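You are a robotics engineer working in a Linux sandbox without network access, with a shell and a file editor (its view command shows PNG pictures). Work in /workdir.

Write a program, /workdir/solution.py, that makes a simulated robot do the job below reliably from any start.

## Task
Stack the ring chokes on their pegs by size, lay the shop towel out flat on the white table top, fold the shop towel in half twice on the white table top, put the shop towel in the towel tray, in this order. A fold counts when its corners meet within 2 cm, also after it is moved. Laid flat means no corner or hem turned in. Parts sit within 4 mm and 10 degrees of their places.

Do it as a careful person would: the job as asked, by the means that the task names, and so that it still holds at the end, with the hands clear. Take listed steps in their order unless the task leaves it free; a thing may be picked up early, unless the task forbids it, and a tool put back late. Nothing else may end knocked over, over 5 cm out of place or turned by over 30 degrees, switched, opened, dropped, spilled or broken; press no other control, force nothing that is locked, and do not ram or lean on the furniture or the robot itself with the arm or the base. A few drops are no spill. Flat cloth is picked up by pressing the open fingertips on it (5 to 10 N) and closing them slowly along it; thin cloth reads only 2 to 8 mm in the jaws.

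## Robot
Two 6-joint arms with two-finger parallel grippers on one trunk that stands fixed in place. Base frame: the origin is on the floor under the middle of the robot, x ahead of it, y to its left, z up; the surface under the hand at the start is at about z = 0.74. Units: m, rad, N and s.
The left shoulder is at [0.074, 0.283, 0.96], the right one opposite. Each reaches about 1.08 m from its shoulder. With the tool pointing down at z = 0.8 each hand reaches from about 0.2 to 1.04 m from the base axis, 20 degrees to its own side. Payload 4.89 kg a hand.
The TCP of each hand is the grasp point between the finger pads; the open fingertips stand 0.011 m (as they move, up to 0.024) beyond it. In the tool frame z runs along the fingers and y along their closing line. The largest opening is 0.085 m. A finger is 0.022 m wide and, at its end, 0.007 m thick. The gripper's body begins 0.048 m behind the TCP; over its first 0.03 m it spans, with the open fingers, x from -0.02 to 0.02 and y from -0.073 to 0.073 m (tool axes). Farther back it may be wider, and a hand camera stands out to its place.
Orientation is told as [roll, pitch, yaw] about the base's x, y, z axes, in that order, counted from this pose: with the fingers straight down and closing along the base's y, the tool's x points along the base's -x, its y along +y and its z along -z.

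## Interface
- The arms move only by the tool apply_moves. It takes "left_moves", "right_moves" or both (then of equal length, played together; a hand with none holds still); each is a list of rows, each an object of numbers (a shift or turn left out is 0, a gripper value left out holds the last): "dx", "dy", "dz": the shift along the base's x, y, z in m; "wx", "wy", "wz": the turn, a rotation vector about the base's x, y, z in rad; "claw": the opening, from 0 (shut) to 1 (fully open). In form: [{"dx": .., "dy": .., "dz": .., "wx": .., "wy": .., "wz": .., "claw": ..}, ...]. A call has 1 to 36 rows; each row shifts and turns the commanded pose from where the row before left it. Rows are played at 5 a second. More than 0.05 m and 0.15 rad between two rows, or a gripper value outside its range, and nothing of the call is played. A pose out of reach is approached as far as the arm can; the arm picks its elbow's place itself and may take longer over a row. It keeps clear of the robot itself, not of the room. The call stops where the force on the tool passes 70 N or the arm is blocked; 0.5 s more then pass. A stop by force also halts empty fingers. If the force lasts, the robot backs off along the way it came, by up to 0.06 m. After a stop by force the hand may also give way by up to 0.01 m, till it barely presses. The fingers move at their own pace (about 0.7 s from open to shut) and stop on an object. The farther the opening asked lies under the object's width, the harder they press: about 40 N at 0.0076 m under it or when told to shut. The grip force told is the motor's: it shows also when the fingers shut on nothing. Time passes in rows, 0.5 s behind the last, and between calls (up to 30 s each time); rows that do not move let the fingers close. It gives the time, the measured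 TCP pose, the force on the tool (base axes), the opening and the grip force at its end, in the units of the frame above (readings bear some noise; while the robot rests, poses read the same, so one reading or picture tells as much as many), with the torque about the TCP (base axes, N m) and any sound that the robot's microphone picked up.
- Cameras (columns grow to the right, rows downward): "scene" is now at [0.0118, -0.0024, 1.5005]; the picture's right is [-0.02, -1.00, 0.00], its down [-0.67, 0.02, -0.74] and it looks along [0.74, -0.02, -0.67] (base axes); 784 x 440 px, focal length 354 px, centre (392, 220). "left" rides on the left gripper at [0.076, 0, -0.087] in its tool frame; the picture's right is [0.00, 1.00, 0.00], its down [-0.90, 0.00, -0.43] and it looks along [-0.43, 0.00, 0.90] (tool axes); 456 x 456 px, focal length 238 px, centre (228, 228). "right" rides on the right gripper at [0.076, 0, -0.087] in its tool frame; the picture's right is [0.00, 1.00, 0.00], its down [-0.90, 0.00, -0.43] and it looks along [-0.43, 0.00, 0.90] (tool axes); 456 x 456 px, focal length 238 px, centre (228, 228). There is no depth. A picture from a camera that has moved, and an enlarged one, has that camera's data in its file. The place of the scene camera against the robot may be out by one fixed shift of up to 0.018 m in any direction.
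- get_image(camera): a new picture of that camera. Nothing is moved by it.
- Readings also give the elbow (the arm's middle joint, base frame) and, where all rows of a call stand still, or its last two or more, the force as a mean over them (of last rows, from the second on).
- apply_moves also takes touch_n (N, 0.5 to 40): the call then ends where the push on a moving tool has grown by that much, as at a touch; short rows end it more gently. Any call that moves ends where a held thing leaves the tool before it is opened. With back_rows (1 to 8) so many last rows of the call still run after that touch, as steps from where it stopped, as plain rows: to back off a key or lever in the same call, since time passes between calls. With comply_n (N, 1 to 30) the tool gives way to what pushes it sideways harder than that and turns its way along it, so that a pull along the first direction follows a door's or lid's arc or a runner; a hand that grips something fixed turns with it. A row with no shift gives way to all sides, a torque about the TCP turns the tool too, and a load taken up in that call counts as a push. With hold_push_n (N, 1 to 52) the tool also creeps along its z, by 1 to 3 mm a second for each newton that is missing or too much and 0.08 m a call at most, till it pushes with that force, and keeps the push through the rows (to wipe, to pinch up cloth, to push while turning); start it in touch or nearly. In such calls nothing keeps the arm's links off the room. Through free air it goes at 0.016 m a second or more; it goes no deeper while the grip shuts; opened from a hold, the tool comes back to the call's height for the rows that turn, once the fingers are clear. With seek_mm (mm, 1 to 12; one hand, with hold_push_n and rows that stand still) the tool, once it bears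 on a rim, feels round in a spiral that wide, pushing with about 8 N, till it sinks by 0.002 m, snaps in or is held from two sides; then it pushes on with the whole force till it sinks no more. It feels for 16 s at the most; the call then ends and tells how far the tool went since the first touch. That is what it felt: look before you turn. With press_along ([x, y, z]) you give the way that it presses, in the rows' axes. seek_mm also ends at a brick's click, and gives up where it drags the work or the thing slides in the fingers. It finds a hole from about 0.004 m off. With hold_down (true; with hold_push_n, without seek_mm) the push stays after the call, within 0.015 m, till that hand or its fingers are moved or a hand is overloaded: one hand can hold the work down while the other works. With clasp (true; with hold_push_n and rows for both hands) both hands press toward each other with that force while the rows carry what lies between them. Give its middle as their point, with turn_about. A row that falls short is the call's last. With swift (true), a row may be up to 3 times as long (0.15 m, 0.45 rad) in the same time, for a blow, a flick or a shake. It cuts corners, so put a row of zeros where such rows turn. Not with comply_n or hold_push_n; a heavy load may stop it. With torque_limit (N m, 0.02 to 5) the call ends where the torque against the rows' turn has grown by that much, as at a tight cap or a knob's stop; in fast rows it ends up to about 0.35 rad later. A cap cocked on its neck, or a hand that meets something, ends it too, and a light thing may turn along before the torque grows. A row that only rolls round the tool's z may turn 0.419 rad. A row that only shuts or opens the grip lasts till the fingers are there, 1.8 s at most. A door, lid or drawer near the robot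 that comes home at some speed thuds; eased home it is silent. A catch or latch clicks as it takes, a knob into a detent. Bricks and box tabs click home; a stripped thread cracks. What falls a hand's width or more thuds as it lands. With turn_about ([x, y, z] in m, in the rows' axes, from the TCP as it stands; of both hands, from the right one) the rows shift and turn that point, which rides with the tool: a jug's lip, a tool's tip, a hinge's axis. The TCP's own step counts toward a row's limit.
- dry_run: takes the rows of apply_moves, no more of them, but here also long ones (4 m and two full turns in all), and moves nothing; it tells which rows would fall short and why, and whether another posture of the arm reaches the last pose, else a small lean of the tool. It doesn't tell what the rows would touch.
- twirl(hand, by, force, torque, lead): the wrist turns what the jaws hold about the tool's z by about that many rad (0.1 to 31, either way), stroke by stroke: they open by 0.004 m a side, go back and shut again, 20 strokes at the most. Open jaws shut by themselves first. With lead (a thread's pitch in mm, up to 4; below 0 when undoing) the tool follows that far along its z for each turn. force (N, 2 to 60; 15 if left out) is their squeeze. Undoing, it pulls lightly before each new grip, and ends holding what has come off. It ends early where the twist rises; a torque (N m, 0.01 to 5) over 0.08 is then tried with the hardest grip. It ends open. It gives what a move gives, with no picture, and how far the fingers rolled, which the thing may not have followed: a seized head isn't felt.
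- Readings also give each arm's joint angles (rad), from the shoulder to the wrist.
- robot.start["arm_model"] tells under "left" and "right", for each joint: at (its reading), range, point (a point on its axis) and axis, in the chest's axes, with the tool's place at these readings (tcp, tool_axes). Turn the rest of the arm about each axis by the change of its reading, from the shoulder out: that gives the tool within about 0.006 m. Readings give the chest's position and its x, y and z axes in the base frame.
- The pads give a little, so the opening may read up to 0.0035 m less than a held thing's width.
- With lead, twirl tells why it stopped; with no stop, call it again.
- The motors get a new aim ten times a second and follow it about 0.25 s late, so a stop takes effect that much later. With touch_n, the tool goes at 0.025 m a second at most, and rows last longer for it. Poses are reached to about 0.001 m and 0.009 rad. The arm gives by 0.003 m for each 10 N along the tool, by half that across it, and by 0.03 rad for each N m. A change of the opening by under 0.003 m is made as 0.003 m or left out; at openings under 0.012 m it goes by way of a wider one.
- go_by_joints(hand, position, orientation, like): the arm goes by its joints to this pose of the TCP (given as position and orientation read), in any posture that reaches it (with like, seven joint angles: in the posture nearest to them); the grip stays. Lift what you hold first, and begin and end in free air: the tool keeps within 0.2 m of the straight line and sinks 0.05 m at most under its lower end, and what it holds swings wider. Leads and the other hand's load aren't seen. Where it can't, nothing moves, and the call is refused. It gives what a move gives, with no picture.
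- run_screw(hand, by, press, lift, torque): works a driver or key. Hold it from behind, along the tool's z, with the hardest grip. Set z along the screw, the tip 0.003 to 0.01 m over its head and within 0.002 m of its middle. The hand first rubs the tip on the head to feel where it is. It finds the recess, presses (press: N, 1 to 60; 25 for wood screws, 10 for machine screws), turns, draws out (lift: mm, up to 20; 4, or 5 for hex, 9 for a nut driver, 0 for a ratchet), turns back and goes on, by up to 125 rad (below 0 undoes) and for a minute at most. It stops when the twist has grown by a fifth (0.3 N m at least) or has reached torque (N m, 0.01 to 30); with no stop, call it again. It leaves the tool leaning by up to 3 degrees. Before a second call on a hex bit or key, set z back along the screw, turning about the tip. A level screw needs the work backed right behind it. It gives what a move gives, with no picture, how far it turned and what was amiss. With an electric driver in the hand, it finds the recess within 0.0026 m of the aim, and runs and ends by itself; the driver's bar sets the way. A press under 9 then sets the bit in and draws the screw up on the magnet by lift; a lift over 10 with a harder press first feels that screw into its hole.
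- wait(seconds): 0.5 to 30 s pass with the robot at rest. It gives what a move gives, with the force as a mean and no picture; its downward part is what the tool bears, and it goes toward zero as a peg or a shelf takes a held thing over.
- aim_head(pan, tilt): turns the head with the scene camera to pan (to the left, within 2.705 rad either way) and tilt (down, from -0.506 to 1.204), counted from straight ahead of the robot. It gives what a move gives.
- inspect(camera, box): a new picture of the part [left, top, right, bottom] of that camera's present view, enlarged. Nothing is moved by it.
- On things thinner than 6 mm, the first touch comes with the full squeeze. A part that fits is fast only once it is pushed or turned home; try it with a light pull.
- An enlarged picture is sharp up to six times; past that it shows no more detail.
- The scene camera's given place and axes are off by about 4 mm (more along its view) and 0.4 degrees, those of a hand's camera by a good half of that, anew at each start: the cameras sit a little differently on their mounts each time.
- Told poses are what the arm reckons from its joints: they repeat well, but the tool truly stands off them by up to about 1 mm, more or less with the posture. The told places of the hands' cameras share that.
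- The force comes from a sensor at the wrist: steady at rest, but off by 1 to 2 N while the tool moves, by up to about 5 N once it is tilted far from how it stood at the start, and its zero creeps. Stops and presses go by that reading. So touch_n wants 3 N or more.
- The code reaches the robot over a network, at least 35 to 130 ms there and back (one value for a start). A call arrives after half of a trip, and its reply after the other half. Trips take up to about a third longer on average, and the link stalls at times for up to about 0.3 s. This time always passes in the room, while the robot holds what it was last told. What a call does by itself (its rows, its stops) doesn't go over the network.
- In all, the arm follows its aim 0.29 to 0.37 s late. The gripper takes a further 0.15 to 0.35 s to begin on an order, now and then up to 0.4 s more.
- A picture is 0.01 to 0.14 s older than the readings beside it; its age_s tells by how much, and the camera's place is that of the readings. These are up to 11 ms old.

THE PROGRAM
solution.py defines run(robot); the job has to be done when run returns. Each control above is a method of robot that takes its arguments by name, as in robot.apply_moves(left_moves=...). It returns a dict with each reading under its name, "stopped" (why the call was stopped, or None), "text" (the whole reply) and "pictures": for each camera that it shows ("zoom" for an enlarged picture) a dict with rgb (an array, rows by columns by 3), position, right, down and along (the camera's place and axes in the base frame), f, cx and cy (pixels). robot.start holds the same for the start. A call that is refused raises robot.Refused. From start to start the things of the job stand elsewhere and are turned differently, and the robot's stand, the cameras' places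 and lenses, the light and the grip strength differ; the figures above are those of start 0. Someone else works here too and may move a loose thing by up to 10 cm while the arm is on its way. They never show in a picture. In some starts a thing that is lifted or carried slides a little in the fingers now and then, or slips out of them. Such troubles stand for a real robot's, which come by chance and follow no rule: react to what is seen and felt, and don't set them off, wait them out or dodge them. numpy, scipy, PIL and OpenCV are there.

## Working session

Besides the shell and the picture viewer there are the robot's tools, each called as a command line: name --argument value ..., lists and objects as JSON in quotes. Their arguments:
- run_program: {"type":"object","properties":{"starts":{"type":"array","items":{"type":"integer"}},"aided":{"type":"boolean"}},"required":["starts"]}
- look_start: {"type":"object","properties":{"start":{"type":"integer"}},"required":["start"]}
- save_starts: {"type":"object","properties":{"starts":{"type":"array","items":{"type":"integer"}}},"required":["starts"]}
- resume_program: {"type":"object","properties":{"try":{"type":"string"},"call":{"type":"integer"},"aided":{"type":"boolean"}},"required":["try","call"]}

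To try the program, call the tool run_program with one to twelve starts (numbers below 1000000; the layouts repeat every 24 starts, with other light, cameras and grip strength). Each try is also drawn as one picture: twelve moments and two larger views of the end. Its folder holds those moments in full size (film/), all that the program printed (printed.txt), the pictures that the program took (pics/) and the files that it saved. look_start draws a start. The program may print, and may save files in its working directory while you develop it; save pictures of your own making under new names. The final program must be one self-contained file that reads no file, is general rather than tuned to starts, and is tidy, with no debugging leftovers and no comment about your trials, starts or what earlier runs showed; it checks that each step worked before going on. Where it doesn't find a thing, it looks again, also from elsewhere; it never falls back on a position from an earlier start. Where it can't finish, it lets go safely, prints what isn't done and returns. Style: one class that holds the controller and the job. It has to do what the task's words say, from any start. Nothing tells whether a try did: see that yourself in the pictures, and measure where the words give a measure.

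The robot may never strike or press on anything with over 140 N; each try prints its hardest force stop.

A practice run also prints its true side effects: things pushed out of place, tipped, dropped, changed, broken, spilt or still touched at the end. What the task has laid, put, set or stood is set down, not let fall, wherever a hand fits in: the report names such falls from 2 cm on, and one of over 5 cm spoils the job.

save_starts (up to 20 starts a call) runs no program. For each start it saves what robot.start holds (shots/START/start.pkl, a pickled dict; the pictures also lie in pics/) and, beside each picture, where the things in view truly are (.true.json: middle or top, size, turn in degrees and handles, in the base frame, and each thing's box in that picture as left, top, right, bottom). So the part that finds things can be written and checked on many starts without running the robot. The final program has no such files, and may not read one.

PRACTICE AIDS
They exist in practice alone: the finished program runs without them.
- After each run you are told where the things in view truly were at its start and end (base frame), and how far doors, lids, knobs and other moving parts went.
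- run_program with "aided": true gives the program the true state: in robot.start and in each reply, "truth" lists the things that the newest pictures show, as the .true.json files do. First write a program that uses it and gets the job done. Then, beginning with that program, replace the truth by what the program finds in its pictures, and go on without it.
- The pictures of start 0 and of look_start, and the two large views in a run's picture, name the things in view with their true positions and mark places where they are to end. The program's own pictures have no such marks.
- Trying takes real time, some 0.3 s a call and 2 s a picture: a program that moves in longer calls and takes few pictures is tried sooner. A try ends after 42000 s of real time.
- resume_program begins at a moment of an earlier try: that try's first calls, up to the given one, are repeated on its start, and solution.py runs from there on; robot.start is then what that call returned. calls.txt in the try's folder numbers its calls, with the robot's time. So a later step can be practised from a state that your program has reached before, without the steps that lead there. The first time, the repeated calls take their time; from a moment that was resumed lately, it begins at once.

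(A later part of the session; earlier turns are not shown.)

```bash
cd /workdir; cat dev/p_towel.py
```

```text
    # ---------------------------------------------------------------- seeing the towel

    @staticmethod
    def towel_in(view):
        """The towel in a top view, with its corners: near left, near right, far right, far left."""
        mask = cloth_mask(view)
        if not mask.any():
            return None
        outline = outline_of(view, mask)
        box = cv2.boxPoints(cv2.minAreaRect(outline.astype(np.float32)))
        angle = (bearing(box[1] - box[0]) + np.pi / 4) % (np.pi / 2) - np.pi / 4
        indices = [int((outline @ heading(angle + np.pi * (3 + 2 * k) / 4)).argmax()) for k in range(4)]
        corners = outline[indices]
        return SimpleNamespace(view=view, mask=mask, outline=outline, indices=indices, corners=corners,
                               sides=np.linalg.norm(np.roll(corners, -1, axis=0) - corners, axis=1),
                               area=mask.sum() * view.cell ** 2, middle=view.xy[mask].mean(axis=0))

    def see_towel(self, layers=1):
        """Look at the towel where it last lay; look over the whole table if it isn't all there."""
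        for _ in range(3):
            if self.towel_spot is not None:
                pic = self.look_around("scene", self.towel_spot, 0.31)
                towel = self.towel_in(top_view(pic, self.towel_spot, 0.31, self.table_z + LAYER * min(layers, 3), 0.001))
                if towel and np.abs(towel.outline - self.towel_spot).max() < 0.3:
                    self.towel_spot = towel.middle
                    return towel
            middle, half = self.table.mean(axis=0), np.ptp(self.table, axis=0) / 2 + 0.05
            towel = self.towel_in(top_view(self.look_around("scene", middle, half), middle, half, self.table_z, 0.002))
            self.towel_spot = (towel.outline.min(axis=0) + towel.outline.max(axis=0)) / 2 if towel else None
        raise RuntimeError("the shop towel was not found")

    @staticmethod
    def shape_errors(towel, length, width):
        """How far an outline is from a rectangle: in its sides, at its corners and along its hems."""
        hull = cv2.convexHull(towel.outline.astype(np.float32))
        return SimpleNamespace(
            sides=towel.sides - (width, length, width, length), area=towel.area / (length * width),
            tips=np.array([missing_tip(towel.outline, index) for index in towel.indices]),
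            dent=max(cv2.pointPolygonTest(hull, tuple(map(float, point)), True) for point in towel.outline[::5]))

    def lies_flat(self, towel):
        errors = self.shape_errors(towel, TOWEL_LENGTH, TOWEL_WIDTH)
        print("  shape", np.round(errors.sides * 1000), round(errors.area, 3), np.round(errors.tips * 1000), round(errors.dent * 1000), self.vs_towel(towel))  # DEV
        return (-0.014 < errors.sides.min() and errors.sides.max() < 0.025 and errors.area > 0.97
                and errors.tips.max() < 0.01 and errors.dent < 0.025)

    def lies_folded(self, towel, length, width):
        errors = self.shape_errors(towel, length, width)
        print("  folded", np.round(errors.sides * 1000), round(errors.area, 3), np.round(errors.tips * 1000), round(errors.dent * 1000), self.state([]), self.vs_towel())  # DEV
        return -0.03 < errors.sides.min() and errors.sides.max() < 0.05 and 0.9 < errors.area < 1.35

    def see_tray(self):
        """The tray's middle, the way of its long side and its half sizes."""
        middle, half = self.table.mean(axis=0), np.ptp(self.table, axis=0) / 2
        for _ in range(2):
            pic = self.look_around("scene", middle, half)
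            foot, rim = (self.table_view(pic, middle, half, self.table_z + height, 0.002) for height in (0, TRAY_HEIGHT))
            parts = blobs(morph(is_blue(foot.colours) & is_blue(rim.colours), cv2.MORPH_CLOSE, 3), 500)
            if parts:
                box = cv2.boxPoints(cv2.minAreaRect(rim.xy[np.any(parts, axis=0)].astype(np.float32))).astype(float)
                short, long = sorted((box[1] - box[0], box[2] - box[1]), key=np.linalg.norm)
                return SimpleNamespace(middle=box.mean(axis=0), along=unit(long) * np.sign(long[0]), corners=box,
                                       half=np.array([np.linalg.norm(long), np.linalg.norm(short)]) / 2)
            self.face_table()
        raise RuntimeError("the towel tray was not found")

    def see_workplace(self):
        """Find the tray and the table's near edge in front of the free room beside it."""
        self.park()
        self.tray = self.see_tray()
        middle, half = np.array([self.table[0, 0], self.lane(0.2)]), np.array([0.03, 0.3])
        view = top_view(self.look_around("scene", middle, half), middle, half, self.table_z, 0.0005)
        yellow = np.nanmedian(view.colours[..., 1], axis=1)
        self.edge = view.xy[np.flatnonzero(yellow > yellow.max() / 2)[-1], 0, 0] + view.cell / 2

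    def feel_edge(self):
        """Touch the table's edge with a lower finger, beside the tray, where no cloth hangs."""
        y = self.tray.corners[:, 1].max()
        self.travel({"right": self.hem_pose("right", (self.edge - 0.012, y), -0.01)}, opening=HEM_OPENING, height=0.06)
        if not self.move({"right": [self.shifted("right", (0.025, 0, 0))]}, step=0.002, touch_n=3):
            raise RuntimeError("the table's edge was not felt where it was seen")
        self.felt_edge = self.pose("right")[0] - self.hem_pose("right", (0, y), 0)[0] - PAD_GIVE
        print("  felt", round(self.felt_edge, 4), round(self.edge, 4), self.force("right"))  # DEV
        self.move({"right": [self.shifted("right", (-0.01, 0, 0))]}, rest=0)
        self.park()

    def lane(self, half_width):
        """Where, across the table, both hands best work on something so wide, clear of the peg board."""
        return min(0.0, self.board.middle[1] - self.board.half[1] - half_width - 0.035)

    # ---------------------------------------------------------------- sliding cloth

    def reaching(self, hand, pose, direction=None):
        reached = self.within_reach(hand, pose, direction)
        if reached is None:
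            raise RuntimeError(f"{np.round(pose[:3], 2)} is out of the {hand} hand's reach")
        return reached

    def drag(self, spots, pivot, stages):
        """Press fingertips on the towel and slide it so that a pivot passes (place, turn) stages.

        Two hands press with shut fingers; one hand alone spreads its fingers, to steer the cloth.
        """
        opening = 0 if len(spots) > 1 else FULL_OPENING
        places, turns = np.array([pivot] + [place for place, _ in stages]), [0] + [turn for _, turn in stages]
        rows = np.maximum(np.linalg.norm(np.diff(places, axis=0), axis=1) / 0.015, np.abs(np.diff(turns)) / 0.07)
        marks = np.r_[0, np.cumsum(np.ceil(rows + 1e-6))]
        steps = np.transpose([np.interp(np.arange(marks[-1] + 1), marks, part) for part in (*places.T, turns)])
        paths = {}
        for hand, spot in spots.items():
            yaw, lean = -SIDE[hand] * np.pi / 2 * (not opening) - turns[-1] / 2, (0, 0)
            tips = [(np.r_[step[:2] + turned(spot - pivot, step[2]), self.table_z + 0.005], yaw + step[2]) for step in steps]
            for tip in tips:
                lean = self.reaching(hand, pose_at(*tip, lean))[4:]
            paths[hand] = np.array([pose_at(*tip, lean, tip_length(max(opening, 0.013))) for tip in tips])
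        self.park([hand for hand in HANDS if hand not in spots])
        self.travel({hand: self.reaching(hand, path[0] + (0, 0, 0.03, 0, 0, 0)) for hand, path in paths.items()},
                    opening=opening, height=0.07)
        self.follow({hand: path[:1] for hand, path in paths.items()}, step=0.01, rest=0)
        press = dict(hold_push_n=5, press_along=DOWN)
        self.play({hand: [{}] * 6 for hand in spots}, **press)
        print("  press", self.state(spots), [round(self.force(h)[2], 1) for h in spots])  # DEV
        for hand, path in paths.items():
            path[:, 2] = self.pose(hand)[2]
        self.follow(paths, rest=2, **press)
        print("  slid", self.state(spots), self.now["stopped"])  # DEV
        self.follow({hand: [self.reaching(hand, self.shifted(hand, (0, 0, 0.03)))] for hand in spots}, step=0.015, rest=0)
        self.park()

    @staticmethod
    def inside(towel, depth):
        """The points of the towel that lie at least so far within its outline."""
        depths = ndimage.distance_transform_edt(towel.mask) * towel.view.cell
        return towel.view.xy[depths > min(depth, depths.max() / 2)]

    @staticmethod
    def facing(towel, side):
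        """The turn that brings a side (0 near, 1 right, 2 far, 3 left) round to face the robot."""
        way = towel.corners[side] - towel.corners[(side + 1) % 4]
        return (np.pi / 2 - bearing(way) + np.pi + 0.8) % (2 * np.pi) - np.pi - 0.8

    def turn_towel(self, towel, depth):
        """Turn the towel's right side to the robot, with the hands pressed on it near two opposite corners."""
        middle, inner, turn = towel.corners.mean(axis=0), self.inside(towel, depth), self.facing(towel, 1)
        radius = np.linalg.norm(towel.outline - middle, axis=1).max()
        room = np.array([self.edge + radius + 0.015, self.lane(radius - 0.025)])
        after = np.array([turned(corner - middle, turn) for corner in towel.corners])
        goal = (self.edge - after[:, 0].min() + 0.015, self.lane(after[:, 1].max()) - 0.015)
        spots = {hand: nearest(inner, corner) for hand, corner in zip(HANDS, towel.corners[::2])}
        self.drag(spots, middle, [(room, 0), (room, 0.6 * turn), (goal, turn)])

    def draw_back(self, towel):
        """Pull an overhanging towel back on the table by its far side; pushed, cloth would only buckle."""
        inner = self.inside(towel, 0.025)
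        spots = {hand: nearest(inner, np.minimum(corner, (self.edge + 0.38, np.inf)))
                 for hand, corner in zip(HANDS, towel.corners[:1:-1])}
        shift = np.clip(self.edge + 0.015 - towel.outline[:, 0].min(), 0.015, 0.08)
        print("  draw back", round(shift, 3))  # DEV
        self.drag(spots, towel.middle, [(towel.middle + shift * AHEAD, 0)])

    @staticmethod
    def hem_spots(towel, layers):
        """Where the left and the right hand take the near hem. A crease stands up, so it seems farther."""
        hem = np.roll(towel.outline, -towel.indices[0], axis=0)[:(towel.indices[1] - towel.indices[0]) % len(towel.outline)]
        way = unit(towel.corners[1] - towel.corners[0])
        spots = np.array([hem[np.argsort(np.abs(hem @ way - mark))[:12]].mean(axis=0)
                          for mark in towel.corners[:2] @ way + (MARGIN, -MARGIN)])
        spots[0, 0] -= 0.005 * (layers == 2)
        return spots

    def bring_hem_over(self, layers):
        """Tow the towel by its near corners till they stand out past the table's edge."""
        goal = self.edge - OVERHANG[layers]
        for _ in range(6):
            towel = self.see_towel(layers)
            ends = self.hem_spots(towel, layers)
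            print("  ends", np.round(np.ravel(ends) * 1000), self.vs_towel())  # DEV
            if ends[:, 0].min() < goal - (0.007 if layers == 1 else 0.012):
                self.draw_back(towel)
                continue
            if ends[:, 0].max() < goal + 0.006:
                return towel
            inward = -left_of(unit(ends[0] - ends[1]))
            inner = self.inside(towel, 0.016)
            inner = inner[(inner - ends[0]) @ inward > OVERHANG[layers] + 0.014]
            spots = {hand: nearest(inner, end + 0.035 * inward) for hand, end in zip(HANDS, ends)}
            middle, lane = ends.mean(axis=0), self.lane(gap(*ends) / 2 + MARGIN)
            y = np.clip(middle[1], lane - 0.03, lane) if layers == 1 and middle[0] > self.edge else middle[1]
            xs = np.minimum(ends[:, 0], goal + 0.002)
            self.drag(spots, middle, [((xs.mean(), y), -bearing(inward) - (xs[0] - xs[1]) / gap(*ends))])
        raise RuntimeError("the shop towel could not be slid to the table's edge")

    # ---------------------------------------------------------------- holding cloth

    def holds_cloth(self):
        return all(0.0003 < self.opening(hand) < 0.02 for hand in HANDS)

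    def hem_pose(self, hand, spot, height):
        """The open hand, leaned to take a hem, with its lower fingertip at some height over a spot."""
        middle = np.r_[spot, self.table_z + height] + HEM_OPENING / 2 * np.array([np.cos(HEM_LEAN), 0, np.sin(HEM_LEAN)])
        return pose_at(middle, -SIDE[hand] * np.pi / 2, (HEM_LEAN, 0), tip_length(HEM_OPENING))

    def shut_from_above(self):
        """Shut the leaned jaws while the lower fingertips keep their places."""
        rows, goals = {}, {}
        for hand in HANDS:
            before = self.opening(hand)
            shift = (-before / 2 * np.array([np.cos(HEM_LEAN), 0, np.sin(HEM_LEAN)])
                     - finger_axis(self.pose(hand)) * (TIP - tip_length(before)))
            goals[hand] = [self.shifted(hand, shift)]
            rows[hand] = [dict(zip(ROW_KEYS, map(float, shift / 6)), claw=float(width / FULL_OPENING))
                          for width in np.linspace(before, 0, 7)[1:]]
        if self.play(rows):
            self.move(goals, step=0.01)
        self.grip(HANDS, 0)

    def take_hem(self, layers, reading=None):
        """Slide the near hem over the table's edge, lift it on the lower fingers and shut the upper ones on it."""
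        def poses(*marks):
            return {hand: [self.hem_pose(hand, (self.felt_edge + x, spot[1]), height) for x, height in marks]
                    for hand, spot in zip(HANDS, self.hem_spots(towel, layers))}

        thinnest, thickest = reading or HEM_READING[layers]
        for _ in range(4):
            towel = self.bring_hem_over(layers)
            self.travel({hand: path[0] for hand, path in poses((-0.04, -0.03)).items()}, opening=HEM_OPENING, height=0.06)
            if not self.move(poses((-0.005, -0.03), (-0.004, 0.005), (0.003, 0.008)), step=0.008):
                self.shut_from_above()
                self.peek("take")  # DEV
                if all(thinnest < self.opening(hand) < thickest for hand in HANDS):
                    return towel
            self.grip(HANDS, HEM_OPENING / 2)
            self.move({hand: [self.shifted(hand, (-0.04, 0, 0.01))] for hand in HANDS}, step=0.01, rest=0)
            self.park()
            self.draw_back(self.see_towel(layers))
            thinnest, thickest = 0.9 * thinnest, 1.1 * thickest
        raise RuntimeError("the shop towel could not be taken by its hem")

    def lead(self, paths, step=0.03, rest=1):
        """Lead the fingertips through (spot, height, lean) marks; tells whether both hands still hold the cloth."""
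        poses = {}
        for hand, marks in paths.items():
            yaw = -SIDE[hand] * np.pi / 2
            poses[hand] = np.array([self.reaching(hand, pose_at(np.r_[spot, self.table_z + height], yaw, (lean, 0)), AHEAD)
                                    for spot, height, lean in marks])
            poses[hand][:, 2] += FINGER * np.sin(poses[hand][:, 4])
        if self.follow(poses, step=step, rest=rest):
            raise RuntimeError("a hand was stopped while it carried the shop towel")
        return self.holds_cloth()

    def let_go(self, way=1):
        """Open the jaws away from the robot or towards it, so that the hem tips over that way."""
        opened, clear = {}, {}
        for hand in HANDS:
            pose, tip = self.pose(hand), self.tip(hand)
            tip = tip + HEM_OPENING / 2 * np.array([way * np.cos(pose[4]), 0, np.sin(pose[4])])
            opened[hand] = [self.reaching(hand, pose_at(tip, pose[3], pose[4:]), AHEAD)]
            clear[hand] = [self.reaching(hand, opened[hand][0] + (way * 0.005, 0, 0.05, 0, 0, 0), AHEAD)]
        self.move(opened, step=0.005, opening=HEM_OPENING, gradually=True)
        self.follow(clear, step=0.012, opening=HEM_OPENING, rest=0)
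        self.park()

    # ---------------------------------------------------------------- laying the towel flat

    def span(self):
        return gap(self.tip("left")[:2], self.tip("right")[:2])

    @staticmethod
    def abreast(marks, y, span):
        """The paths of two hands that hold a hem across the table, from (x, height, lean) marks."""
        return {hand: [((x, y + side * span / 2), height, lean) for x, height, lean in marks] for hand, side in SIDE.items()}

    def raise_hem(self, slack):
        """Lift the held hem off the table's edge and bring the fingers upright."""
        marks = [(self.edge + 0.005, 0.025, 0.8), (self.edge + 0.03, 0.08, 0)]
        return self.lead(self.abreast(marks, (self.tip("left") + self.tip("right"))[1] / 2, self.span() - slack))

    def lay_back(self):
        """Lower a hem that one hand has lost, where it was taken."""
        print("  lay back", self.state(HANDS))  # DEV
        self.lead({hand: [((self.edge + 0.035, self.tip(hand)[1]), HOVER, 0.4)] for hand in HANDS})
        self.let_go(-1)

    def draw_taut(self):
        """Part the hands till the hem between them is just taut; tells whether both still hold it."""
        def pull():
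            self.play({hand: [{}] * 3 for hand in HANDS})
            return (self.force("right") - self.force("left")) @ across / 2

        def part(distance, **options):
            self.move({hand: [self.shifted(hand, side * distance / 2 * across)] for hand, side in SIDE.items()},
                      step=0.0025, rest=0, **options)

        across = np.r_[unit((self.tip("left") - self.tip("right"))[:2]), 0]
        slack = np.clip(pull(), -1, 1)
        for _ in range(6):
            part(TOWEL_LENGTH + 0.02 - self.span(), touch_n=3)
            tension = pull() - slack
            print("  taut", round(self.span(), 4), round(tension, 1), round(slack, 1))  # DEV
            if tension > 1.2 or not self.holds_cloth() or self.span() > TOWEL_LENGTH + 0.015:
                break
        part(-np.clip(0.006 * np.log(max(tension, 1.5) / 1.5), 0, 0.02))
        return self.holds_cloth()

    def spread_towel(self):
        """Hang the towel from its two near corners and trail it onto the table, away from the robot."""
        self.take_hem(1, reading=(0.0003, 0.02))
        if not (self.raise_hem(0.005) and self.draw_taut()):
            return self.lay_back()
        span, y = self.span(), self.lane(self.span() / 2 + MARGIN)
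        drop = (TOWEL_LENGTH if span < TOWEL_WIDTH else TOWEL_WIDTH) - BITE
        start, end = self.edge - 0.05, self.edge + drop + (0.004 if span < TOWEL_WIDTH else 0.04)
        self.lead(self.abreast([(self.edge + 0.04, drop + 0.04, 0), (start, drop + 0.04, 0)], y, span), step=0.04, rest=3)
        marks = [(start + part * drop, max(height * drop + 0.012, HOVER), 0) for part, height in TRAIL]
        self.lead(self.abreast(marks + [(end, HOVER, 0)], y, span))
        self.peek("laid")  # DEV
        self.let_go()

    def lay_flat(self):
        """Spread and turn the towel till it is seen to lie flat on the top, its long sides pointing away."""
        for _ in range(14):
            towel = self.see_towel()
            across, along = towel.sides[::2].mean(), towel.sides[1::2].mean()
            drawn_out = (towel.area > 0.8 * TOWEL_LENGTH * TOWEL_WIDTH
                         and along > (TOWEL_WIDTH if across > along else TOWEL_LENGTH) - 0.02)
            if self.lies_flat(towel):
                if towel.outline[:, 0].min() > self.edge + 0.002:
                    return
                self.draw_back(towel)
            elif drawn_out and (across > along or across < TOWEL_WIDTH - 0.015):
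                self.turn_towel(towel, 0.025)
            else:
                self.spread_towel()
        raise RuntimeError("the shop towel could not be spread")

    # ---------------------------------------------------------------- folding

    def fold_ends(self, towel, layers, starts):
        """Where the hands let go of the near hem, so that it lands on the far one."""
        corners, hem = towel.corners, self.hem_spots(towel, layers) + (self.felt_edge - self.edge, 0)
        if layers == 1:
            way = unit(unit(corners[3] - corners[1]) + unit(corners[2] - corners[0]))
            middle = hem.mean(axis=0) @ way + (towel.sides[1::2].mean() + TOWEL_LENGTH) / 4
        else:
            way = unit(corners[2] - corners[1])
            middle = hem[1] @ way + (towel.sides[1] + TOWEL_WIDTH) / 4 + 0.002
        return starts + np.outer(2 * middle - (hem + starts) @ way - FLAP, way)

    def fold(self, layers):
        """Lay the near corners on the far ones, or back again if a hand loses its corner on the way."""
        towel = self.take_hem(layers)
        starts = np.array([self.tip(hand)[:2] for hand in HANDS])
        ends = self.fold_ends(towel, layers, starts)
        span = gap(*starts) + 0.004
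        starts, ends = (pair.mean(axis=0) + np.outer((0.5, -0.5), span * unit(pair[0] - pair[1])) for pair in (starts, ends))
        print("  plan", np.round(np.r_[ends.ravel(), towel.corners.ravel(), self.felt_edge - self.edge] * 1000))  # DEV
        paths = {hand: [(start + part * (end - start), max(rise * gap(start, end) / 2 + 0.012, HOVER + LAYER * layers), lean)
                        for part, rise, lean in ARCH]
                 for hand, start, end in zip(HANDS, starts, ends)}
        if not self.lead(paths):
            self.lead({hand: marks[:0:-1] for hand, marks in paths.items()})
            return self.lay_back()
        self.peek("over", True)  # DEV
        self.let_go()

    def fold_once(self):
        self.fold(1)
        return self.lies_folded(self.see_towel(2), TOWEL_LENGTH / 2, TOWEL_WIDTH)

    def fold_again(self):
        """Turn the folded towel's side to the robot and fold it across."""
        self.turn_towel(self.see_towel(2), 0.035)
        for _ in range(3):
            if not self.lies_folded(self.see_towel(2), TOWEL_WIDTH, TOWEL_LENGTH / 2):
                break
            self.fold(2)
        return self.lies_folded(self.see_towel(4), TOWEL_WIDTH / 2, TOWEL_LENGTH / 2)

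    # ---------------------------------------------------------------- filling the tray

    def slide_tray(self, y):
        """Push the tray across the table, with the right hand's spread fingers, till its middle is at y."""
        for _ in range(4):
            tray = self.see_tray()
            shift = y - tray.middle[1]
            print("  tray", np.round(np.r_[tray.middle, tray.half, bearing(tray.along)] * 1000), self.vs_tray())  # DEV
            if abs(shift) < 0.015:
                return tray
            way = np.sign(shift) * left_of(tray.along)
            touch = tray.middle - way * (tray.half[1] + 0.011)
            start, end, clear = (pose_at(np.r_[spot, self.table_z + 0.018], bearing(left_of(tray.along)), beyond=tip_length(FULL_OPENING))
                                 for spot in (touch - 0.015 * way, touch + (0, shift), touch + (0, shift) - 0.01 * way))
            self.travel({"right": start + (0, 0, 0.03, 0, 0, 0)}, opening=FULL_OPENING, height=0.07)
            self.move({"right": [start, end, clear]}, step=0.012, rest=0)
            self.park()
        raise RuntimeError("the towel tray could not be slid to its place")

    def trail_into(self, tray):
        """Take the folded towel by its spine and trail it into the tray, towards the robot."""
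        packet = self.take_hem(4)
        y, span = (self.tip("left") + self.tip("right"))[1] / 2, self.span() + 0.003
        drop, far = packet.sides[1] - BITE, tray.middle[0] + tray.half[0] - 0.035
        if not (self.raise_hem(-0.003) and self.lead(self.abreast([(self.edge + 0.1, drop + 0.065, 0)], y, span), rest=0)):
            self.lead(self.abreast([(self.edge + 0.03 + drop, drop, 0)], y, span))
            return self.lay_back()
        y += tray.middle[1] - (packet.outline[:, 1].min() + packet.outline[:, 1].max()) / 2
        self.lead(self.abreast([(far, drop + 0.06, 0.55)], y, span), step=0.02, rest=4)
        self.peek("hang")  # DEV
        marks = [(far - part * drop, max(height * drop + 0.016, HOVER), 0.55 - 0.15 * part) for part, height in TRAIL]
        self.lead(self.abreast(marks, y, span), step=0.012)
        self.peek("in", True)  # DEV
        self.let_go(-1)

    def lies_in_tray(self):
        packet, tray = self.see_towel(4), self.see_tray()
        spots = (packet.outline - tray.middle) @ np.transpose([tray.along, left_of(tray.along)])
        print("  within", np.round((np.abs(spots).max(axis=0) - tray.half) * 1000))  # DEV
        return (np.abs(spots) < tray.half + 0.015).all()

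    def put_in_tray(self):
        """Both hands don't reach the tray where it stands, so it is slid near, filled and slid back."""
        self.tray = self.see_tray()
        try:
            for _ in range(3):
                packet = self.see_towel(4)
                if not self.lies_folded(packet, TOWEL_WIDTH / 2, TOWEL_LENGTH / 2):
                    break
                middle, turn = packet.corners.mean(axis=0), self.facing(packet, 0)
                goal = np.array([self.edge + 0.11, self.lane(0) + 0.07])
                self.drag({"right": middle}, middle, [(middle, turn), (goal, turn)])
                self.trail_into(self.slide_tray(goal[1] - TOWEL_LENGTH / 4 - 0.04 - self.tray.half[1]))
                if self.lies_in_tray():
                    return self.lies_folded(self.see_towel(4), TOWEL_WIDTH / 2, TOWEL_LENGTH / 2)
            return False
        finally:
            self.release()
            self.slide_tray(self.tray.middle[1])
```

```bash
cd /workdir; cat dev/p_rings.py
```

```text
    # ---------------------------------------------------------------- finding chokes and pegs

    @staticmethod
    def choke_outline(pic, centre, size):
        """The pixels of the outer outline of a level choke."""
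        tube = CHOKE_HEIGHT[size] / 2
        out = np.c_[heading(np.linspace(0, 2 * np.pi, 48, endpoint=False)).T, np.zeros(48)]
        core = centre + (CHOKE_RADIUS[size] - tube) * out
        sight = core - pic.position
        slope = np.arctan2((sight * out).sum(axis=1), -sight[:, 2])
        return project(pic, core + tube * (np.cos(slope)[:, None] * out + np.outer(np.sin(slope), [0, 0, 1])))

    def fit_choke(self, pic, centre, size, search=0.006):
        """Shift a level choke till its outline lies on the edge of its colour in a picture."""
        centre = np.array(centre, float)
        scale = pic.f / ((centre - pic.position) @ pic.axes[2])
        tinted = morph(pic.colours[..., 0] + pic.colours[..., 1] > 0.34, cv2.MORPH_CLOSE, max(1, 0.0012 * scale))
        for reach in np.maximum((search, search / 2, 0.002), 2.5 / scale):
            outline = self.choke_outline(pic, centre, size)
            normals = (np.roll(outline, 1, axis=0) - np.roll(outline, -1, axis=0))[:, ::-1] * (1, -1)
            normals /= np.linalg.norm(normals, axis=1, keepdims=True)
            normals *= np.sign((normals[0] * (outline[0] - outline.mean(axis=0))).sum())
            steps = np.linspace(-reach, reach, 25) * scale
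            profile = read(tinted, outline[:, None] + normals[:, None] * steps[:, None])
            profile = np.maximum.accumulate(profile[:, ::-1], axis=1)
            good = (profile[:, 0] < 0.2) & (profile[:, -1] > 0.8)
            if good.sum() < 10:
                return SimpleNamespace(centre=centre, size=size, quality=0.0)
            offsets = (profile[good].mean(axis=1) - 0.5) * 2 * reach
            slopes = [((self.choke_outline(pic, centre + 1e-4 * axis, size) - outline) * normals).sum(axis=1)
                      for axis in np.eye(3)[:2]]
            design = np.c_[np.transpose(slopes)[good] / (1e-4 * scale), np.ones(good.sum())]
            weights = np.ones(len(offsets))
            for _ in range(5):
                change = np.linalg.lstsq(np.vstack([design * weights[:, None], np.eye(3) * 0.3]),
                                         np.r_[offsets * weights, 0, 0, 0], rcond=None)[0]
                weights = 1 / np.hypot(1, (offsets - design @ change) / 0.0005)
            centre[:2] += change[:2]
        fitting = np.abs(offsets - design @ change) < max(0.0008, 0.7 / scale)
        return SimpleNamespace(centre=centre, size=size, swell=change[2],
                               quality=fitting.sum() / len(outline) * (abs(change[2]) < 0.0022))

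    def find_chokes(self, pic, view):
        """The chokes that lie loose in a top view. One that is partly hidden has a low quality."""
        copper = morph(morph(is_copper(view.colours), cv2.MORPH_CLOSE, 0.003 / view.cell),
                       cv2.MORPH_OPEN, 0.002 / view.cell)
        depth = ndimage.distance_transform_edt(ndimage.binary_fill_holes(copper)) * view.cell
        chokes = []
        while depth.max() > 0.0055:
            spot = view.xy[np.unravel_index(ndimage.gaussian_filter(depth, 1).argmax(), depth.shape)]
            fits = [self.fit_choke(pic, np.r_[spot, self.table_z + height / 2], size)
                    for size, height in enumerate(CHOKE_HEIGHT)]
            choke = max(fits, key=lambda fit: fit.quality)
            if choke.quality < 0.3:
                choke.centre[:2] = spot
            depth[np.linalg.norm(view.xy - spot, axis=-1) < CHOKE_RADIUS[choke.size] + 0.008] = 0
            if not self.on_peg(pic, choke.centre):
                chokes.append(choke)
        return chokes

    def on_peg(self, pic, point):
        """Whether a point of a picture is in line with one of the pegs."""
        heights = np.linspace(self.table_z + BOARD_THICKNESS, self.table_z + 0.075, 12)
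        line = on_level(pic, project(pic, point), heights[:, None])[:, :2]
        return any(np.linalg.norm(line - peg.xy, axis=1).min() < CHOKE_RADIUS[size]
                   for size, peg in enumerate(self.pegs or []))

    def calibrate(self, scene_pic):
        """Correct the places of all three cameras from their pictures of the same chokes."""
        chokes = [choke for choke in self.find_chokes(scene_pic, self.overview) if choke.quality > 0.4]
        if len(chokes) < 3:
            return
        spots = np.array([choke.centre for choke in chokes])
        middle = spots[:, :2].mean(axis=0)
        pics = [("scene", scene_pic)]
        for hand, shift, height, yaw in (("left", (-0.08, 0.0), 0.20, 0.0), ("left", (0, 0.12), 0.18, -1.5),
                                         ("left", (0.03, 0.03), 0.11, 1.5), ("left", (0, -0.1), 0.16, 1.5),
                                         ("right", (-0.06, -0.12), 0.20, 0.0), ("right", (0, -0.12), 0.15, 1.5)):
            goal = self.within_reach(hand, np.r_[middle + shift, self.table_z + height, yaw, 0, 0])
            self.park([other for other in HANDS if other != hand])
            self.travel({hand: goal}, opening=FULL_OPENING)
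            pics.append((hand, self.look(hand, spots)))
        self.park(["right"])
        sightings = []
        for camera, pic in pics:
            view = self.table_view(pic, middle, 0.3, self.table_z + 0.008, 0.0015)
            for found in self.find_chokes(pic, view):
                index = np.linalg.norm(spots - found.centre, axis=1).argmin()
                if found.quality > 0.6 and found.size == chokes[index].size and gap(found.centre, spots[index]) < 0.04:
                    sightings.append((camera, pic.told, project(pic, found.centre), index))
        cameras = list(self.mount)
        spread = np.array([[0.012 if camera == "scene" else 0.003] * 3 + [0.006] * 3 for camera in cameras])

        def misfit(values):
            mounts, shifts = values[:18].reshape(3, 6), values[18:].reshape(-1, 2)
            errors = [(mounts / spread).ravel(), shifts.ravel() / 0.05]
            for camera, told, pixel, index in sightings:
                seen = on_level(self.mounted(told, mounts[cameras.index(camera)]), pixel, spots[index, 2])
                errors.append((seen[:2] - spots[index, :2] - shifts[index]) / (0.001 if camera == "scene" else 0.0004))
            return np.concatenate(errors)

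        solved = optimize.least_squares(misfit, np.zeros(18 + 2 * len(spots)), loss="soft_l1", x_scale=0.003)
        self.mount = dict(zip(cameras, solved.x[:18].reshape(3, 6)))

    def find_board(self, pic):
        """The peg board's middle and rough pegs, from the tips that stand out against the table."""
        view = self.table_view(pic, self.table.mean(axis=0), np.ptp(self.table, axis=0) / 2,
                               self.table_z + BOARD_THICKNESS, 0.001)
        parts = blobs(morph(is_wood(view.colours), cv2.MORPH_CLOSE, 2), 8000)
        if not parts:
            return None
        wood = ndimage.binary_fill_holes(parts[0])
        body = morph(wood, cv2.MORPH_OPEN, 18)
        corners = cv2.boxPoints(cv2.minAreaRect(view.xy[body].astype(np.float32))).astype(float)
        along = unit(max(corners[1] - corners[0], corners[2] - corners[1], key=np.linalg.norm))
        across = left_of(along) * np.sign(left_of(along) @ (corners[0] - pic.position[:2]))
        middle = corners.mean(axis=0)
        tips = wood & ((view.xy - middle) @ across > ((corners - middle) @ across).max() + 0.002)
        sight = middle - pic.position[:2]
        middle = middle + across * BOARD_THICKNESS / 2 * (sight @ across) / (pic.position[2] - self.table_z)
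        pegs = []
        for tip in blobs(tips, 15)[:3]:
            sight = unit(view.xy[tip].mean(axis=0) - pic.position[:2])
            xy = pic.position[:2] + sight * ((middle - pic.position[:2]) @ across) / (sight @ across)
            pegs.append(SimpleNamespace(xy=xy, radius=np.ptp(view.xy[tip] @ left_of(sight)) / 2, count=0))
        if len(pegs) < 3:
            return None
        half = np.abs((corners - middle) @ np.transpose([across, left_of(across)])).mean(axis=0)
        return SimpleNamespace(middle=middle, across=across, half=half), sorted(pegs, key=lambda peg: peg.radius)

    def sight_peg(self, pic, peg):
        """A peg's tip against the table: the upright plane it stands in, its radius and its top."""
        sight, cell = unit(peg.xy - pic.position[:2]), 0.00025
        sides, heights = np.arange(-140, 141) * cell, self.table_z + np.arange(120, 420) * cell
        points = np.zeros((len(heights), len(sides), 3))
        points[..., :2], points[..., 2] = peg.xy + np.outer(sides, left_of(sight)), heights[:, None]
        colours = read(pic.colours, project(pic, points))
        wood, bare = colours[..., 1] > 0.16, is_table(colours, 0.1)
        runs, _ = ndimage.label(wood, [[0, 0, 0], [1, 1, 1], [0, 0, 0]])
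        slices = np.array([(heights[row.start], sides[run].mean(), (run.stop - run.start) * cell / 2)
                           for row, run in ndimage.find_objects(runs)
                           if 8 < run.stop - run.start < 110 and 12 <= run.start and run.stop < len(sides) - 12
                           and bare[row, run.start - 12:run.start - 8].all() and bare[row, run.stop + 8:run.stop + 12].all()
                           and abs(sides[run].mean()) < 0.02 and not is_copper(colours[row, run]).all()])
        if len(slices) < 24:
            return None
        slices = slices[np.abs(slices[:, 1] - np.median(slices[:, 1])) < 0.002]
        end = slices[:, 0].max(initial=0)
        slices = slices[slices[:, 0] > end - 0.025]
        if len(slices) < 24:
            return None
        radius = np.percentile(slices[:, 2], 70)
        side = np.median(slices[np.abs(slices[:, 2] - radius) < 0.001, 1])
        if not bare[np.abs(heights - end - 0.003).argmin(), np.abs(sides - side).argmin()]:
            return None
        xy = peg.xy + side * left_of(sight)
        top = end - radius * (pic.position[2] - end) / gap(xy, pic.position[:2])
        return SimpleNamespace(normal=left_of(sight), xy=xy, radius=radius, top=top)

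    def find_pegs(self):
        """Find the board from afar, then each peg from several sides; the thinnest comes first."""
        found = self.find_board(self.survey())
        if found:
            found = self.find_board(self.look_around("scene", found[0].middle, 0.16)) or found
        for y in np.linspace(self.table[1, 1] - 0.2, self.table[0, 1] + 0.2, 4):
            if not found:
                hand = "left" if y > -0.1 else "right"
                self.park()
                self.travel({hand: pose_at((self.table[0, 0] + 0.1, y, self.table_z + 0.2), 0, (0.4, 0))})
                found = self.find_board(self.look_around(hand, (self.table[:, 0].mean(), y), 0.3))
        if not found:
            raise RuntimeError("the peg board was not found")
        self.park(["right"])
        self.board, pegs = found
        for peg in pegs:
            self.measure_peg(peg)
        self.pegs = sorted(pegs, key=lambda peg: peg.radius)

    def measure_peg(self, peg):
        pics = []
        for angle in (0.6, 0.0, -0.6, -0.3, 0.3, 0.8, -0.8):
            yaw = bearing(self.board.across) + angle
            pose = np.r_[peg.xy - 0.075 * heading(yaw), self.table_z + 0.14, yaw, 0.6 * heading(yaw)]
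            self.travel({"left": pose}, opening=FULL_OPENING)
            pics.append(self.look_around("left", peg.xy, 0.05, self.table_z + 0.05))
            if len(pics) >= 3 and self.place_peg(peg, pics):
                return
        raise RuntimeError("the pegs could not be measured")

    def place_peg(self, peg, pics):
        for _ in range(2):
            seen = [sighting for sighting in (self.sight_peg(pic, peg) for pic in pics) if sighting]
            normals = np.array([sighting.normal for sighting in seen])
            if len(seen) < 3 or np.linalg.svd(normals)[1].min() < 0.4:
                return False
            offsets = np.array([sighting.normal @ sighting.xy for sighting in seen])
            peg.xy = np.linalg.lstsq(normals, offsets, rcond=None)[0]
            peg.radius = np.median([sighting.radius for sighting in seen])
            peg.top = np.median([sighting.top for sighting in seen])
        return np.median(np.abs(normals @ peg.xy - offsets)) < 0.001

    # ---------------------------------------------------------------- stacking

    def room_for_fingers(self, choke, yaw, others, from_cloth):
        """The least gap between the hand, open around a choke, and what stands near it."""
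        def spots(widths, depths):
            return np.array([choke.centre[:2] + side * width * left_of(heading(yaw)) + depth * heading(yaw)
                             for side in (-1, 1) for width in widths for depth in depths])

        tips = spots(CHOKE_RADIUS[choke.size] + np.array([0.002, 0.009, 0.017]), (-0.011, 0, 0.011))
        body = np.vstack([spots((0, 0.035, 0.073), (-0.02, 0.02)), spots((0.02,), (-0.06, -0.09))])
        over_board = (tips - self.board.middle) @ np.transpose([self.board.across, left_of(self.board.across)])
        gaps = [(np.abs(over_board) - self.board.half).max(axis=1).min(),
                cell_values(self.overview, from_cloth, tips).min()]
        gaps += [np.linalg.norm(tips - other.centre[:2], axis=1).min() - CHOKE_RADIUS[other.size] for other in others]
        gaps += [np.linalg.norm(body - peg.xy, axis=1).min() - (CHOKE_RADIUS[size] if peg.count else peg.radius)
                 for size, peg in enumerate(self.pegs)]
        return min(gaps)

    def grasp_pose(self, centre, size, yaw):
        """The pose whose pads shut on a choke's middle, leaned about the closing line if it is far."""
        beyond = tip_length(2 * CHOKE_RADIUS[size]) - CHOKE_HEIGHT[size] / 2 + 0.0015
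        away = heading(yaw) * np.sign(heading(yaw) @ self.outward("left", centre))
        for angle in np.arange(0, 0.8, 0.04):
            pose = pose_at(centre, yaw, angle * away, beyond - 0.011 * np.tan(angle))
            if self.spare_reach("left", pose + (0, 0, 0.03, 0, 0, 0)) > 0.002:
                return pose
        return None

    def plan_grasp(self, choke, others):
        """The best way to take a choke, with the room that it leaves the fingers."""
        from_cloth = ndimage.distance_transform_edt(~cloth_mask(self.overview)) * self.overview.cell - 0.004
        plans = []
        for yaw in np.radians(np.arange(-120, 121, 10)):
            pose = self.grasp_pose(choke.centre, choke.size, yaw)
            if pose is not None:
                room = self.room_for_fingers(choke, yaw, others, from_cloth)
                cost = 0.02 * np.hypot(*pose[4:]) + 0.0005 * abs(yaw - np.pi / 2) - min(room, 0.012)
                plans.append(SimpleNamespace(choke=choke, pose=pose, room=room, cost=cost))
        return min(plans, key=lambda plan: plan.cost, default=None)

    def pick_choke(self, plan):
        """Look at a choke from close by and take it; returns its middle in the hand's axes, or None."""
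        size, centre = plan.choke.size, plan.choke.centre
        width = 2 * CHOKE_RADIUS[size]
        self.travel({"left": self.within_reach("left", plan.pose + (0, 0, 0.085, 0, 0, 0))},
                    opening=width + np.clip(2 * plan.room + 0.004, 0.008, 0.016), height=0.085)
        seen = self.fit_choke(self.look_around("left", centre, 0.05), centre, size, search=0.008)
        print("  hover", np.round((seen.centre - centre) * 1000, 1), round(seen.quality, 2), self.vs_truth(seen.centre))  # DEV
        if seen.quality < 0.35:
            return None
        pose = plan.pose + np.r_[seen.centre - centre, 0, 0, 0]
        self.move({"left": [pose + (0, 0, 0.028, 0, 0, 0)]})
        self.settle_at("left", pose + (0, 0, 0.028, 0, 0, 0))
        self.move({"left": [pose]}, step=0.005, touch_n=5)
        if self.pose("left")[2] > pose[2] + 0.003:
            print("  blocked", self.pose("left") - pose)  # DEV
            return None
        self.grip(["left"], 0)
        pose = self.pose("left")
        print("  width", self.opening("left"), self.now["left_grasp_force"], np.round((pose - plan.pose)[:3] * 1000, 1))  # DEV
        if abs(self.opening("left") - width) > 0.004:
            self.grip(["left"], width + 0.012)
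            return None
        return turn_of(pose).inv().apply(seen.centre - pose[:3]) * (1, 0, 1)

    def holds_choke(self, size):
        return abs(self.opening("left") - 2 * CHOKE_RADIUS[size]) < 0.005

    @staticmethod
    def carrying(grasp, held, centre, yaw):
        """The pose with another yaw that has a held choke level at some place."""
        pose = np.r_[centre, yaw, Rotation.from_rotvec([0, 0, yaw - grasp[3]]).apply(np.r_[grasp[4:], 0])[:2]]
        pose[:3] -= turn_of(pose).apply(held)
        return pose

    def set_choke_down(self, size, grasp, held):
        """Put a held choke on a free spot of the table, to be taken anew."""
        spot = self.free_spot("left", self.board.middle - 0.16 * self.board.across, 0.06)
        self.travel({"left": self.carrying(grasp, held, np.r_[spot, self.table_z + 0.04], grasp[3])})
        self.move({"left": [self.shifted("left", (0, 0, -0.05))]}, step=0.005, touch_n=4)
        self.grip(["left"], 2 * CHOKE_RADIUS[size] + 0.014)

    def thread_choke(self, size, over, held):
        """Lower a held choke from over its peg onto the stack; tells whether it came to rest there."""
        peg, height = self.pegs[size], CHOKE_HEIGHT[size]
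        seat = self.table_z + BOARD_THICKNESS + (peg.count + 0.5) * height - turn_of(over).apply(held)[2]
        for attempt in range(3):
            if attempt:
                self.play({"left": [{}, {}]}, hold_push_n=6, seek_mm=4, press_along=DOWN)
                print("  seek", self.now["text"].split(chr(10))[0][:250], self.now["stopped"], self.pose("left")[2] - seat)  # DEV
            if self.pose("left")[2] > seat + 0.001:
                self.move({"left": [self.shifted("left", (0, 0, seat - 0.004 - self.pose("left")[2]))]},
                          step=0.005, touch_n=4)
            print("  thread", np.round((self.pose("left")[2] - seat) * 1000, 1), self.force("left"), np.round((self.pose("left") - over)[:2] * 1000, 1))  # DEV
            if not self.holds_choke(size):
                return False
            if self.pose("left")[2] < seat + 0.003:
                peg.xy = peg.xy + np.clip((self.pose("left") - over)[:2] / 2, -0.001, 0.001)
                return True
        return False

    def stack_choke(self, plan):
        """Take one choke to its peg; tells whether it is on."""
        size, peg = plan.choke.size, self.pegs[plan.choke.size]
        held = self.pick_choke(plan)
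        if held is None:
            return False
        grasp = self.pose("left")
        clear = max(other.top for other in self.pegs) + CHOKE_HEIGHT[size] / 2 + 0.008
        yaws = bearing(self.board.across) + np.array([-1, 1]) * np.pi / 2
        yaw = min(yaws, key=lambda yaw: abs(yaw - grasp[3]))
        before = np.r_[peg.xy - 0.11 * self.board.across, clear]
        self.travel({"left": self.carrying(grasp, held, before, yaw)}, height=0.08)
        if not self.holds_choke(size):
            print("  LOST")  # DEV
            return False
        over = self.carrying(grasp, held, np.r_[peg.xy, clear], yaw)
        if self.spare_reach("left", over) < 0 or np.hypot(*grasp[4:]) > 0.35:
            self.set_choke_down(size, grasp, held)
            return False
        self.move({"left": [over, over - (0, 0, clear - peg.top - CHOKE_HEIGHT[size] / 2 - 0.004, 0, 0, 0)]}, rest=2)
        self.settle_at("left", np.r_[over[:2], self.pose("left")[2], over[3:]])
        threaded = self.thread_choke(size, over, held)
        if threaded:
            self.grip(["left"], 2 * CHOKE_RADIUS[size] + 0.012)
            peg.count += 1
        self.move({"left": [np.r_[self.pose("left")[:2], over[2:]]]})
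        if not threaded and self.holds_choke(size):
            self.set_choke_down(size, grasp, held)
        return threaded

    def slide(self, spot, shift, above=0.0):
        """Press shut fingertips on what lies at a spot, if it is so high, and slide it along."""
        yaw = (bearing(shift) + np.pi) % np.pi - np.pi / 2
        poses = {hand: self.within_reach(hand, pose_at(np.r_[spot, self.table_z + 0.04], yaw)) for hand in HANDS}
        hand = min(HANDS, key=lambda hand: np.inf if poses[hand] is None else np.hypot(*poses[hand][4:]))
        self.park([other for other in HANDS if other != hand])
        self.travel({hand: poses[hand]}, opening=0)
        self.move({hand: [self.shifted(hand, (0, 0, -0.045))]}, step=0.004, touch_n=4)
        if self.tip(hand)[2] > self.table_z + above - 0.002:
            self.move({hand: [self.shifted(hand, np.r_[shift, 0])]}, step=0.006, hold_push_n=4, press_along=DOWN)

    def free_choke(self, choke):
        """Draw the towel off a choke that it crowds, or slide a hemmed-in choke into the open."""
        view, spot = self.overview, choke.centre[:2]
        distance = np.linalg.norm(view.xy - spot, axis=-1)
        cloth = cloth_mask(view)
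        print("free", spot)  # DEV
        if (cloth & (distance < CHOKE_RADIUS[choke.size] + 0.015)).any():
            depth = ndimage.distance_transform_edt(cloth) * (distance < 0.065)
            on_cloth = view.xy[np.unravel_index(depth.argmax(), depth.shape)]
            self.slide(on_cloth, 0.06 * unit(on_cloth - spot))
            return
        own = (distance < CHOKE_RADIUS[choke.size] + 0.012) & morph(is_copper(view.colours), cv2.MORPH_DILATE, 3)
        room = ndimage.distance_transform_edt(morph(is_table(view.colours, 0.1) | own, cv2.MORPH_CLOSE, 2))
        way = max(heading(np.arange(0, 2 * np.pi, np.pi / 8)).T,
                  key=lambda way: cell_values(view, room, spot + np.outer((0.015, 0.03, 0.05), way)).sum())
        self.slide(spot, 0.05 * way, above=0.008)

    def loose_chokes(self):
        """The chokes off the pegs, as the head sees them or else a hand that looks behind the stacks."""
        chokes = self.find_chokes(self.survey(), self.overview)
        if chokes:
            return chokes
        behind = self.board.middle + 0.08 * self.board.across
        self.travel({"left": self.within_reach("left", np.r_[behind, self.table_z + 0.2, 0, 0, 0])},
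                    opening=FULL_OPENING)
        pic = self.look_around("left", behind, 0.16)
        return self.find_chokes(pic, self.table_view(pic, behind, 0.16, self.table_z + 0.008, 0.002))

    def stack_chokes(self):
        """Stack loose chokes till no more are seen; those that the stacks would hide go first."""
        for _ in range(12):
            chokes = self.loose_chokes()
            print("survey", [(c.size, round(c.quality, 2), self.vs_truth(c.centre)) for c in chokes])  # DEV
            if not chokes:
                return
            while chokes:
                plans = [self.plan_grasp(choke, [other for other in chokes if other is not choke])
                         for choke in chokes if choke.quality > 0.4]
                plans = [plan for plan in plans if plan and plan.room > 0]
                if not plans:
                    self.free_choke(chokes[0])
                    break
                plan = min(plans, key=lambda plan: plan.cost - 0.05 * plan.pose[:2] @ self.board.across)
                chokes = [choke for choke in chokes if choke is not plan.choke]
                print("choke", plan.choke.size, np.round(plan.pose, 3), round(plan.room, 3), self.now["t"])  # DEV
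                if not self.stack_choke(plan):
                    break
        raise RuntimeError("not all ring chokes are on their pegs")
```

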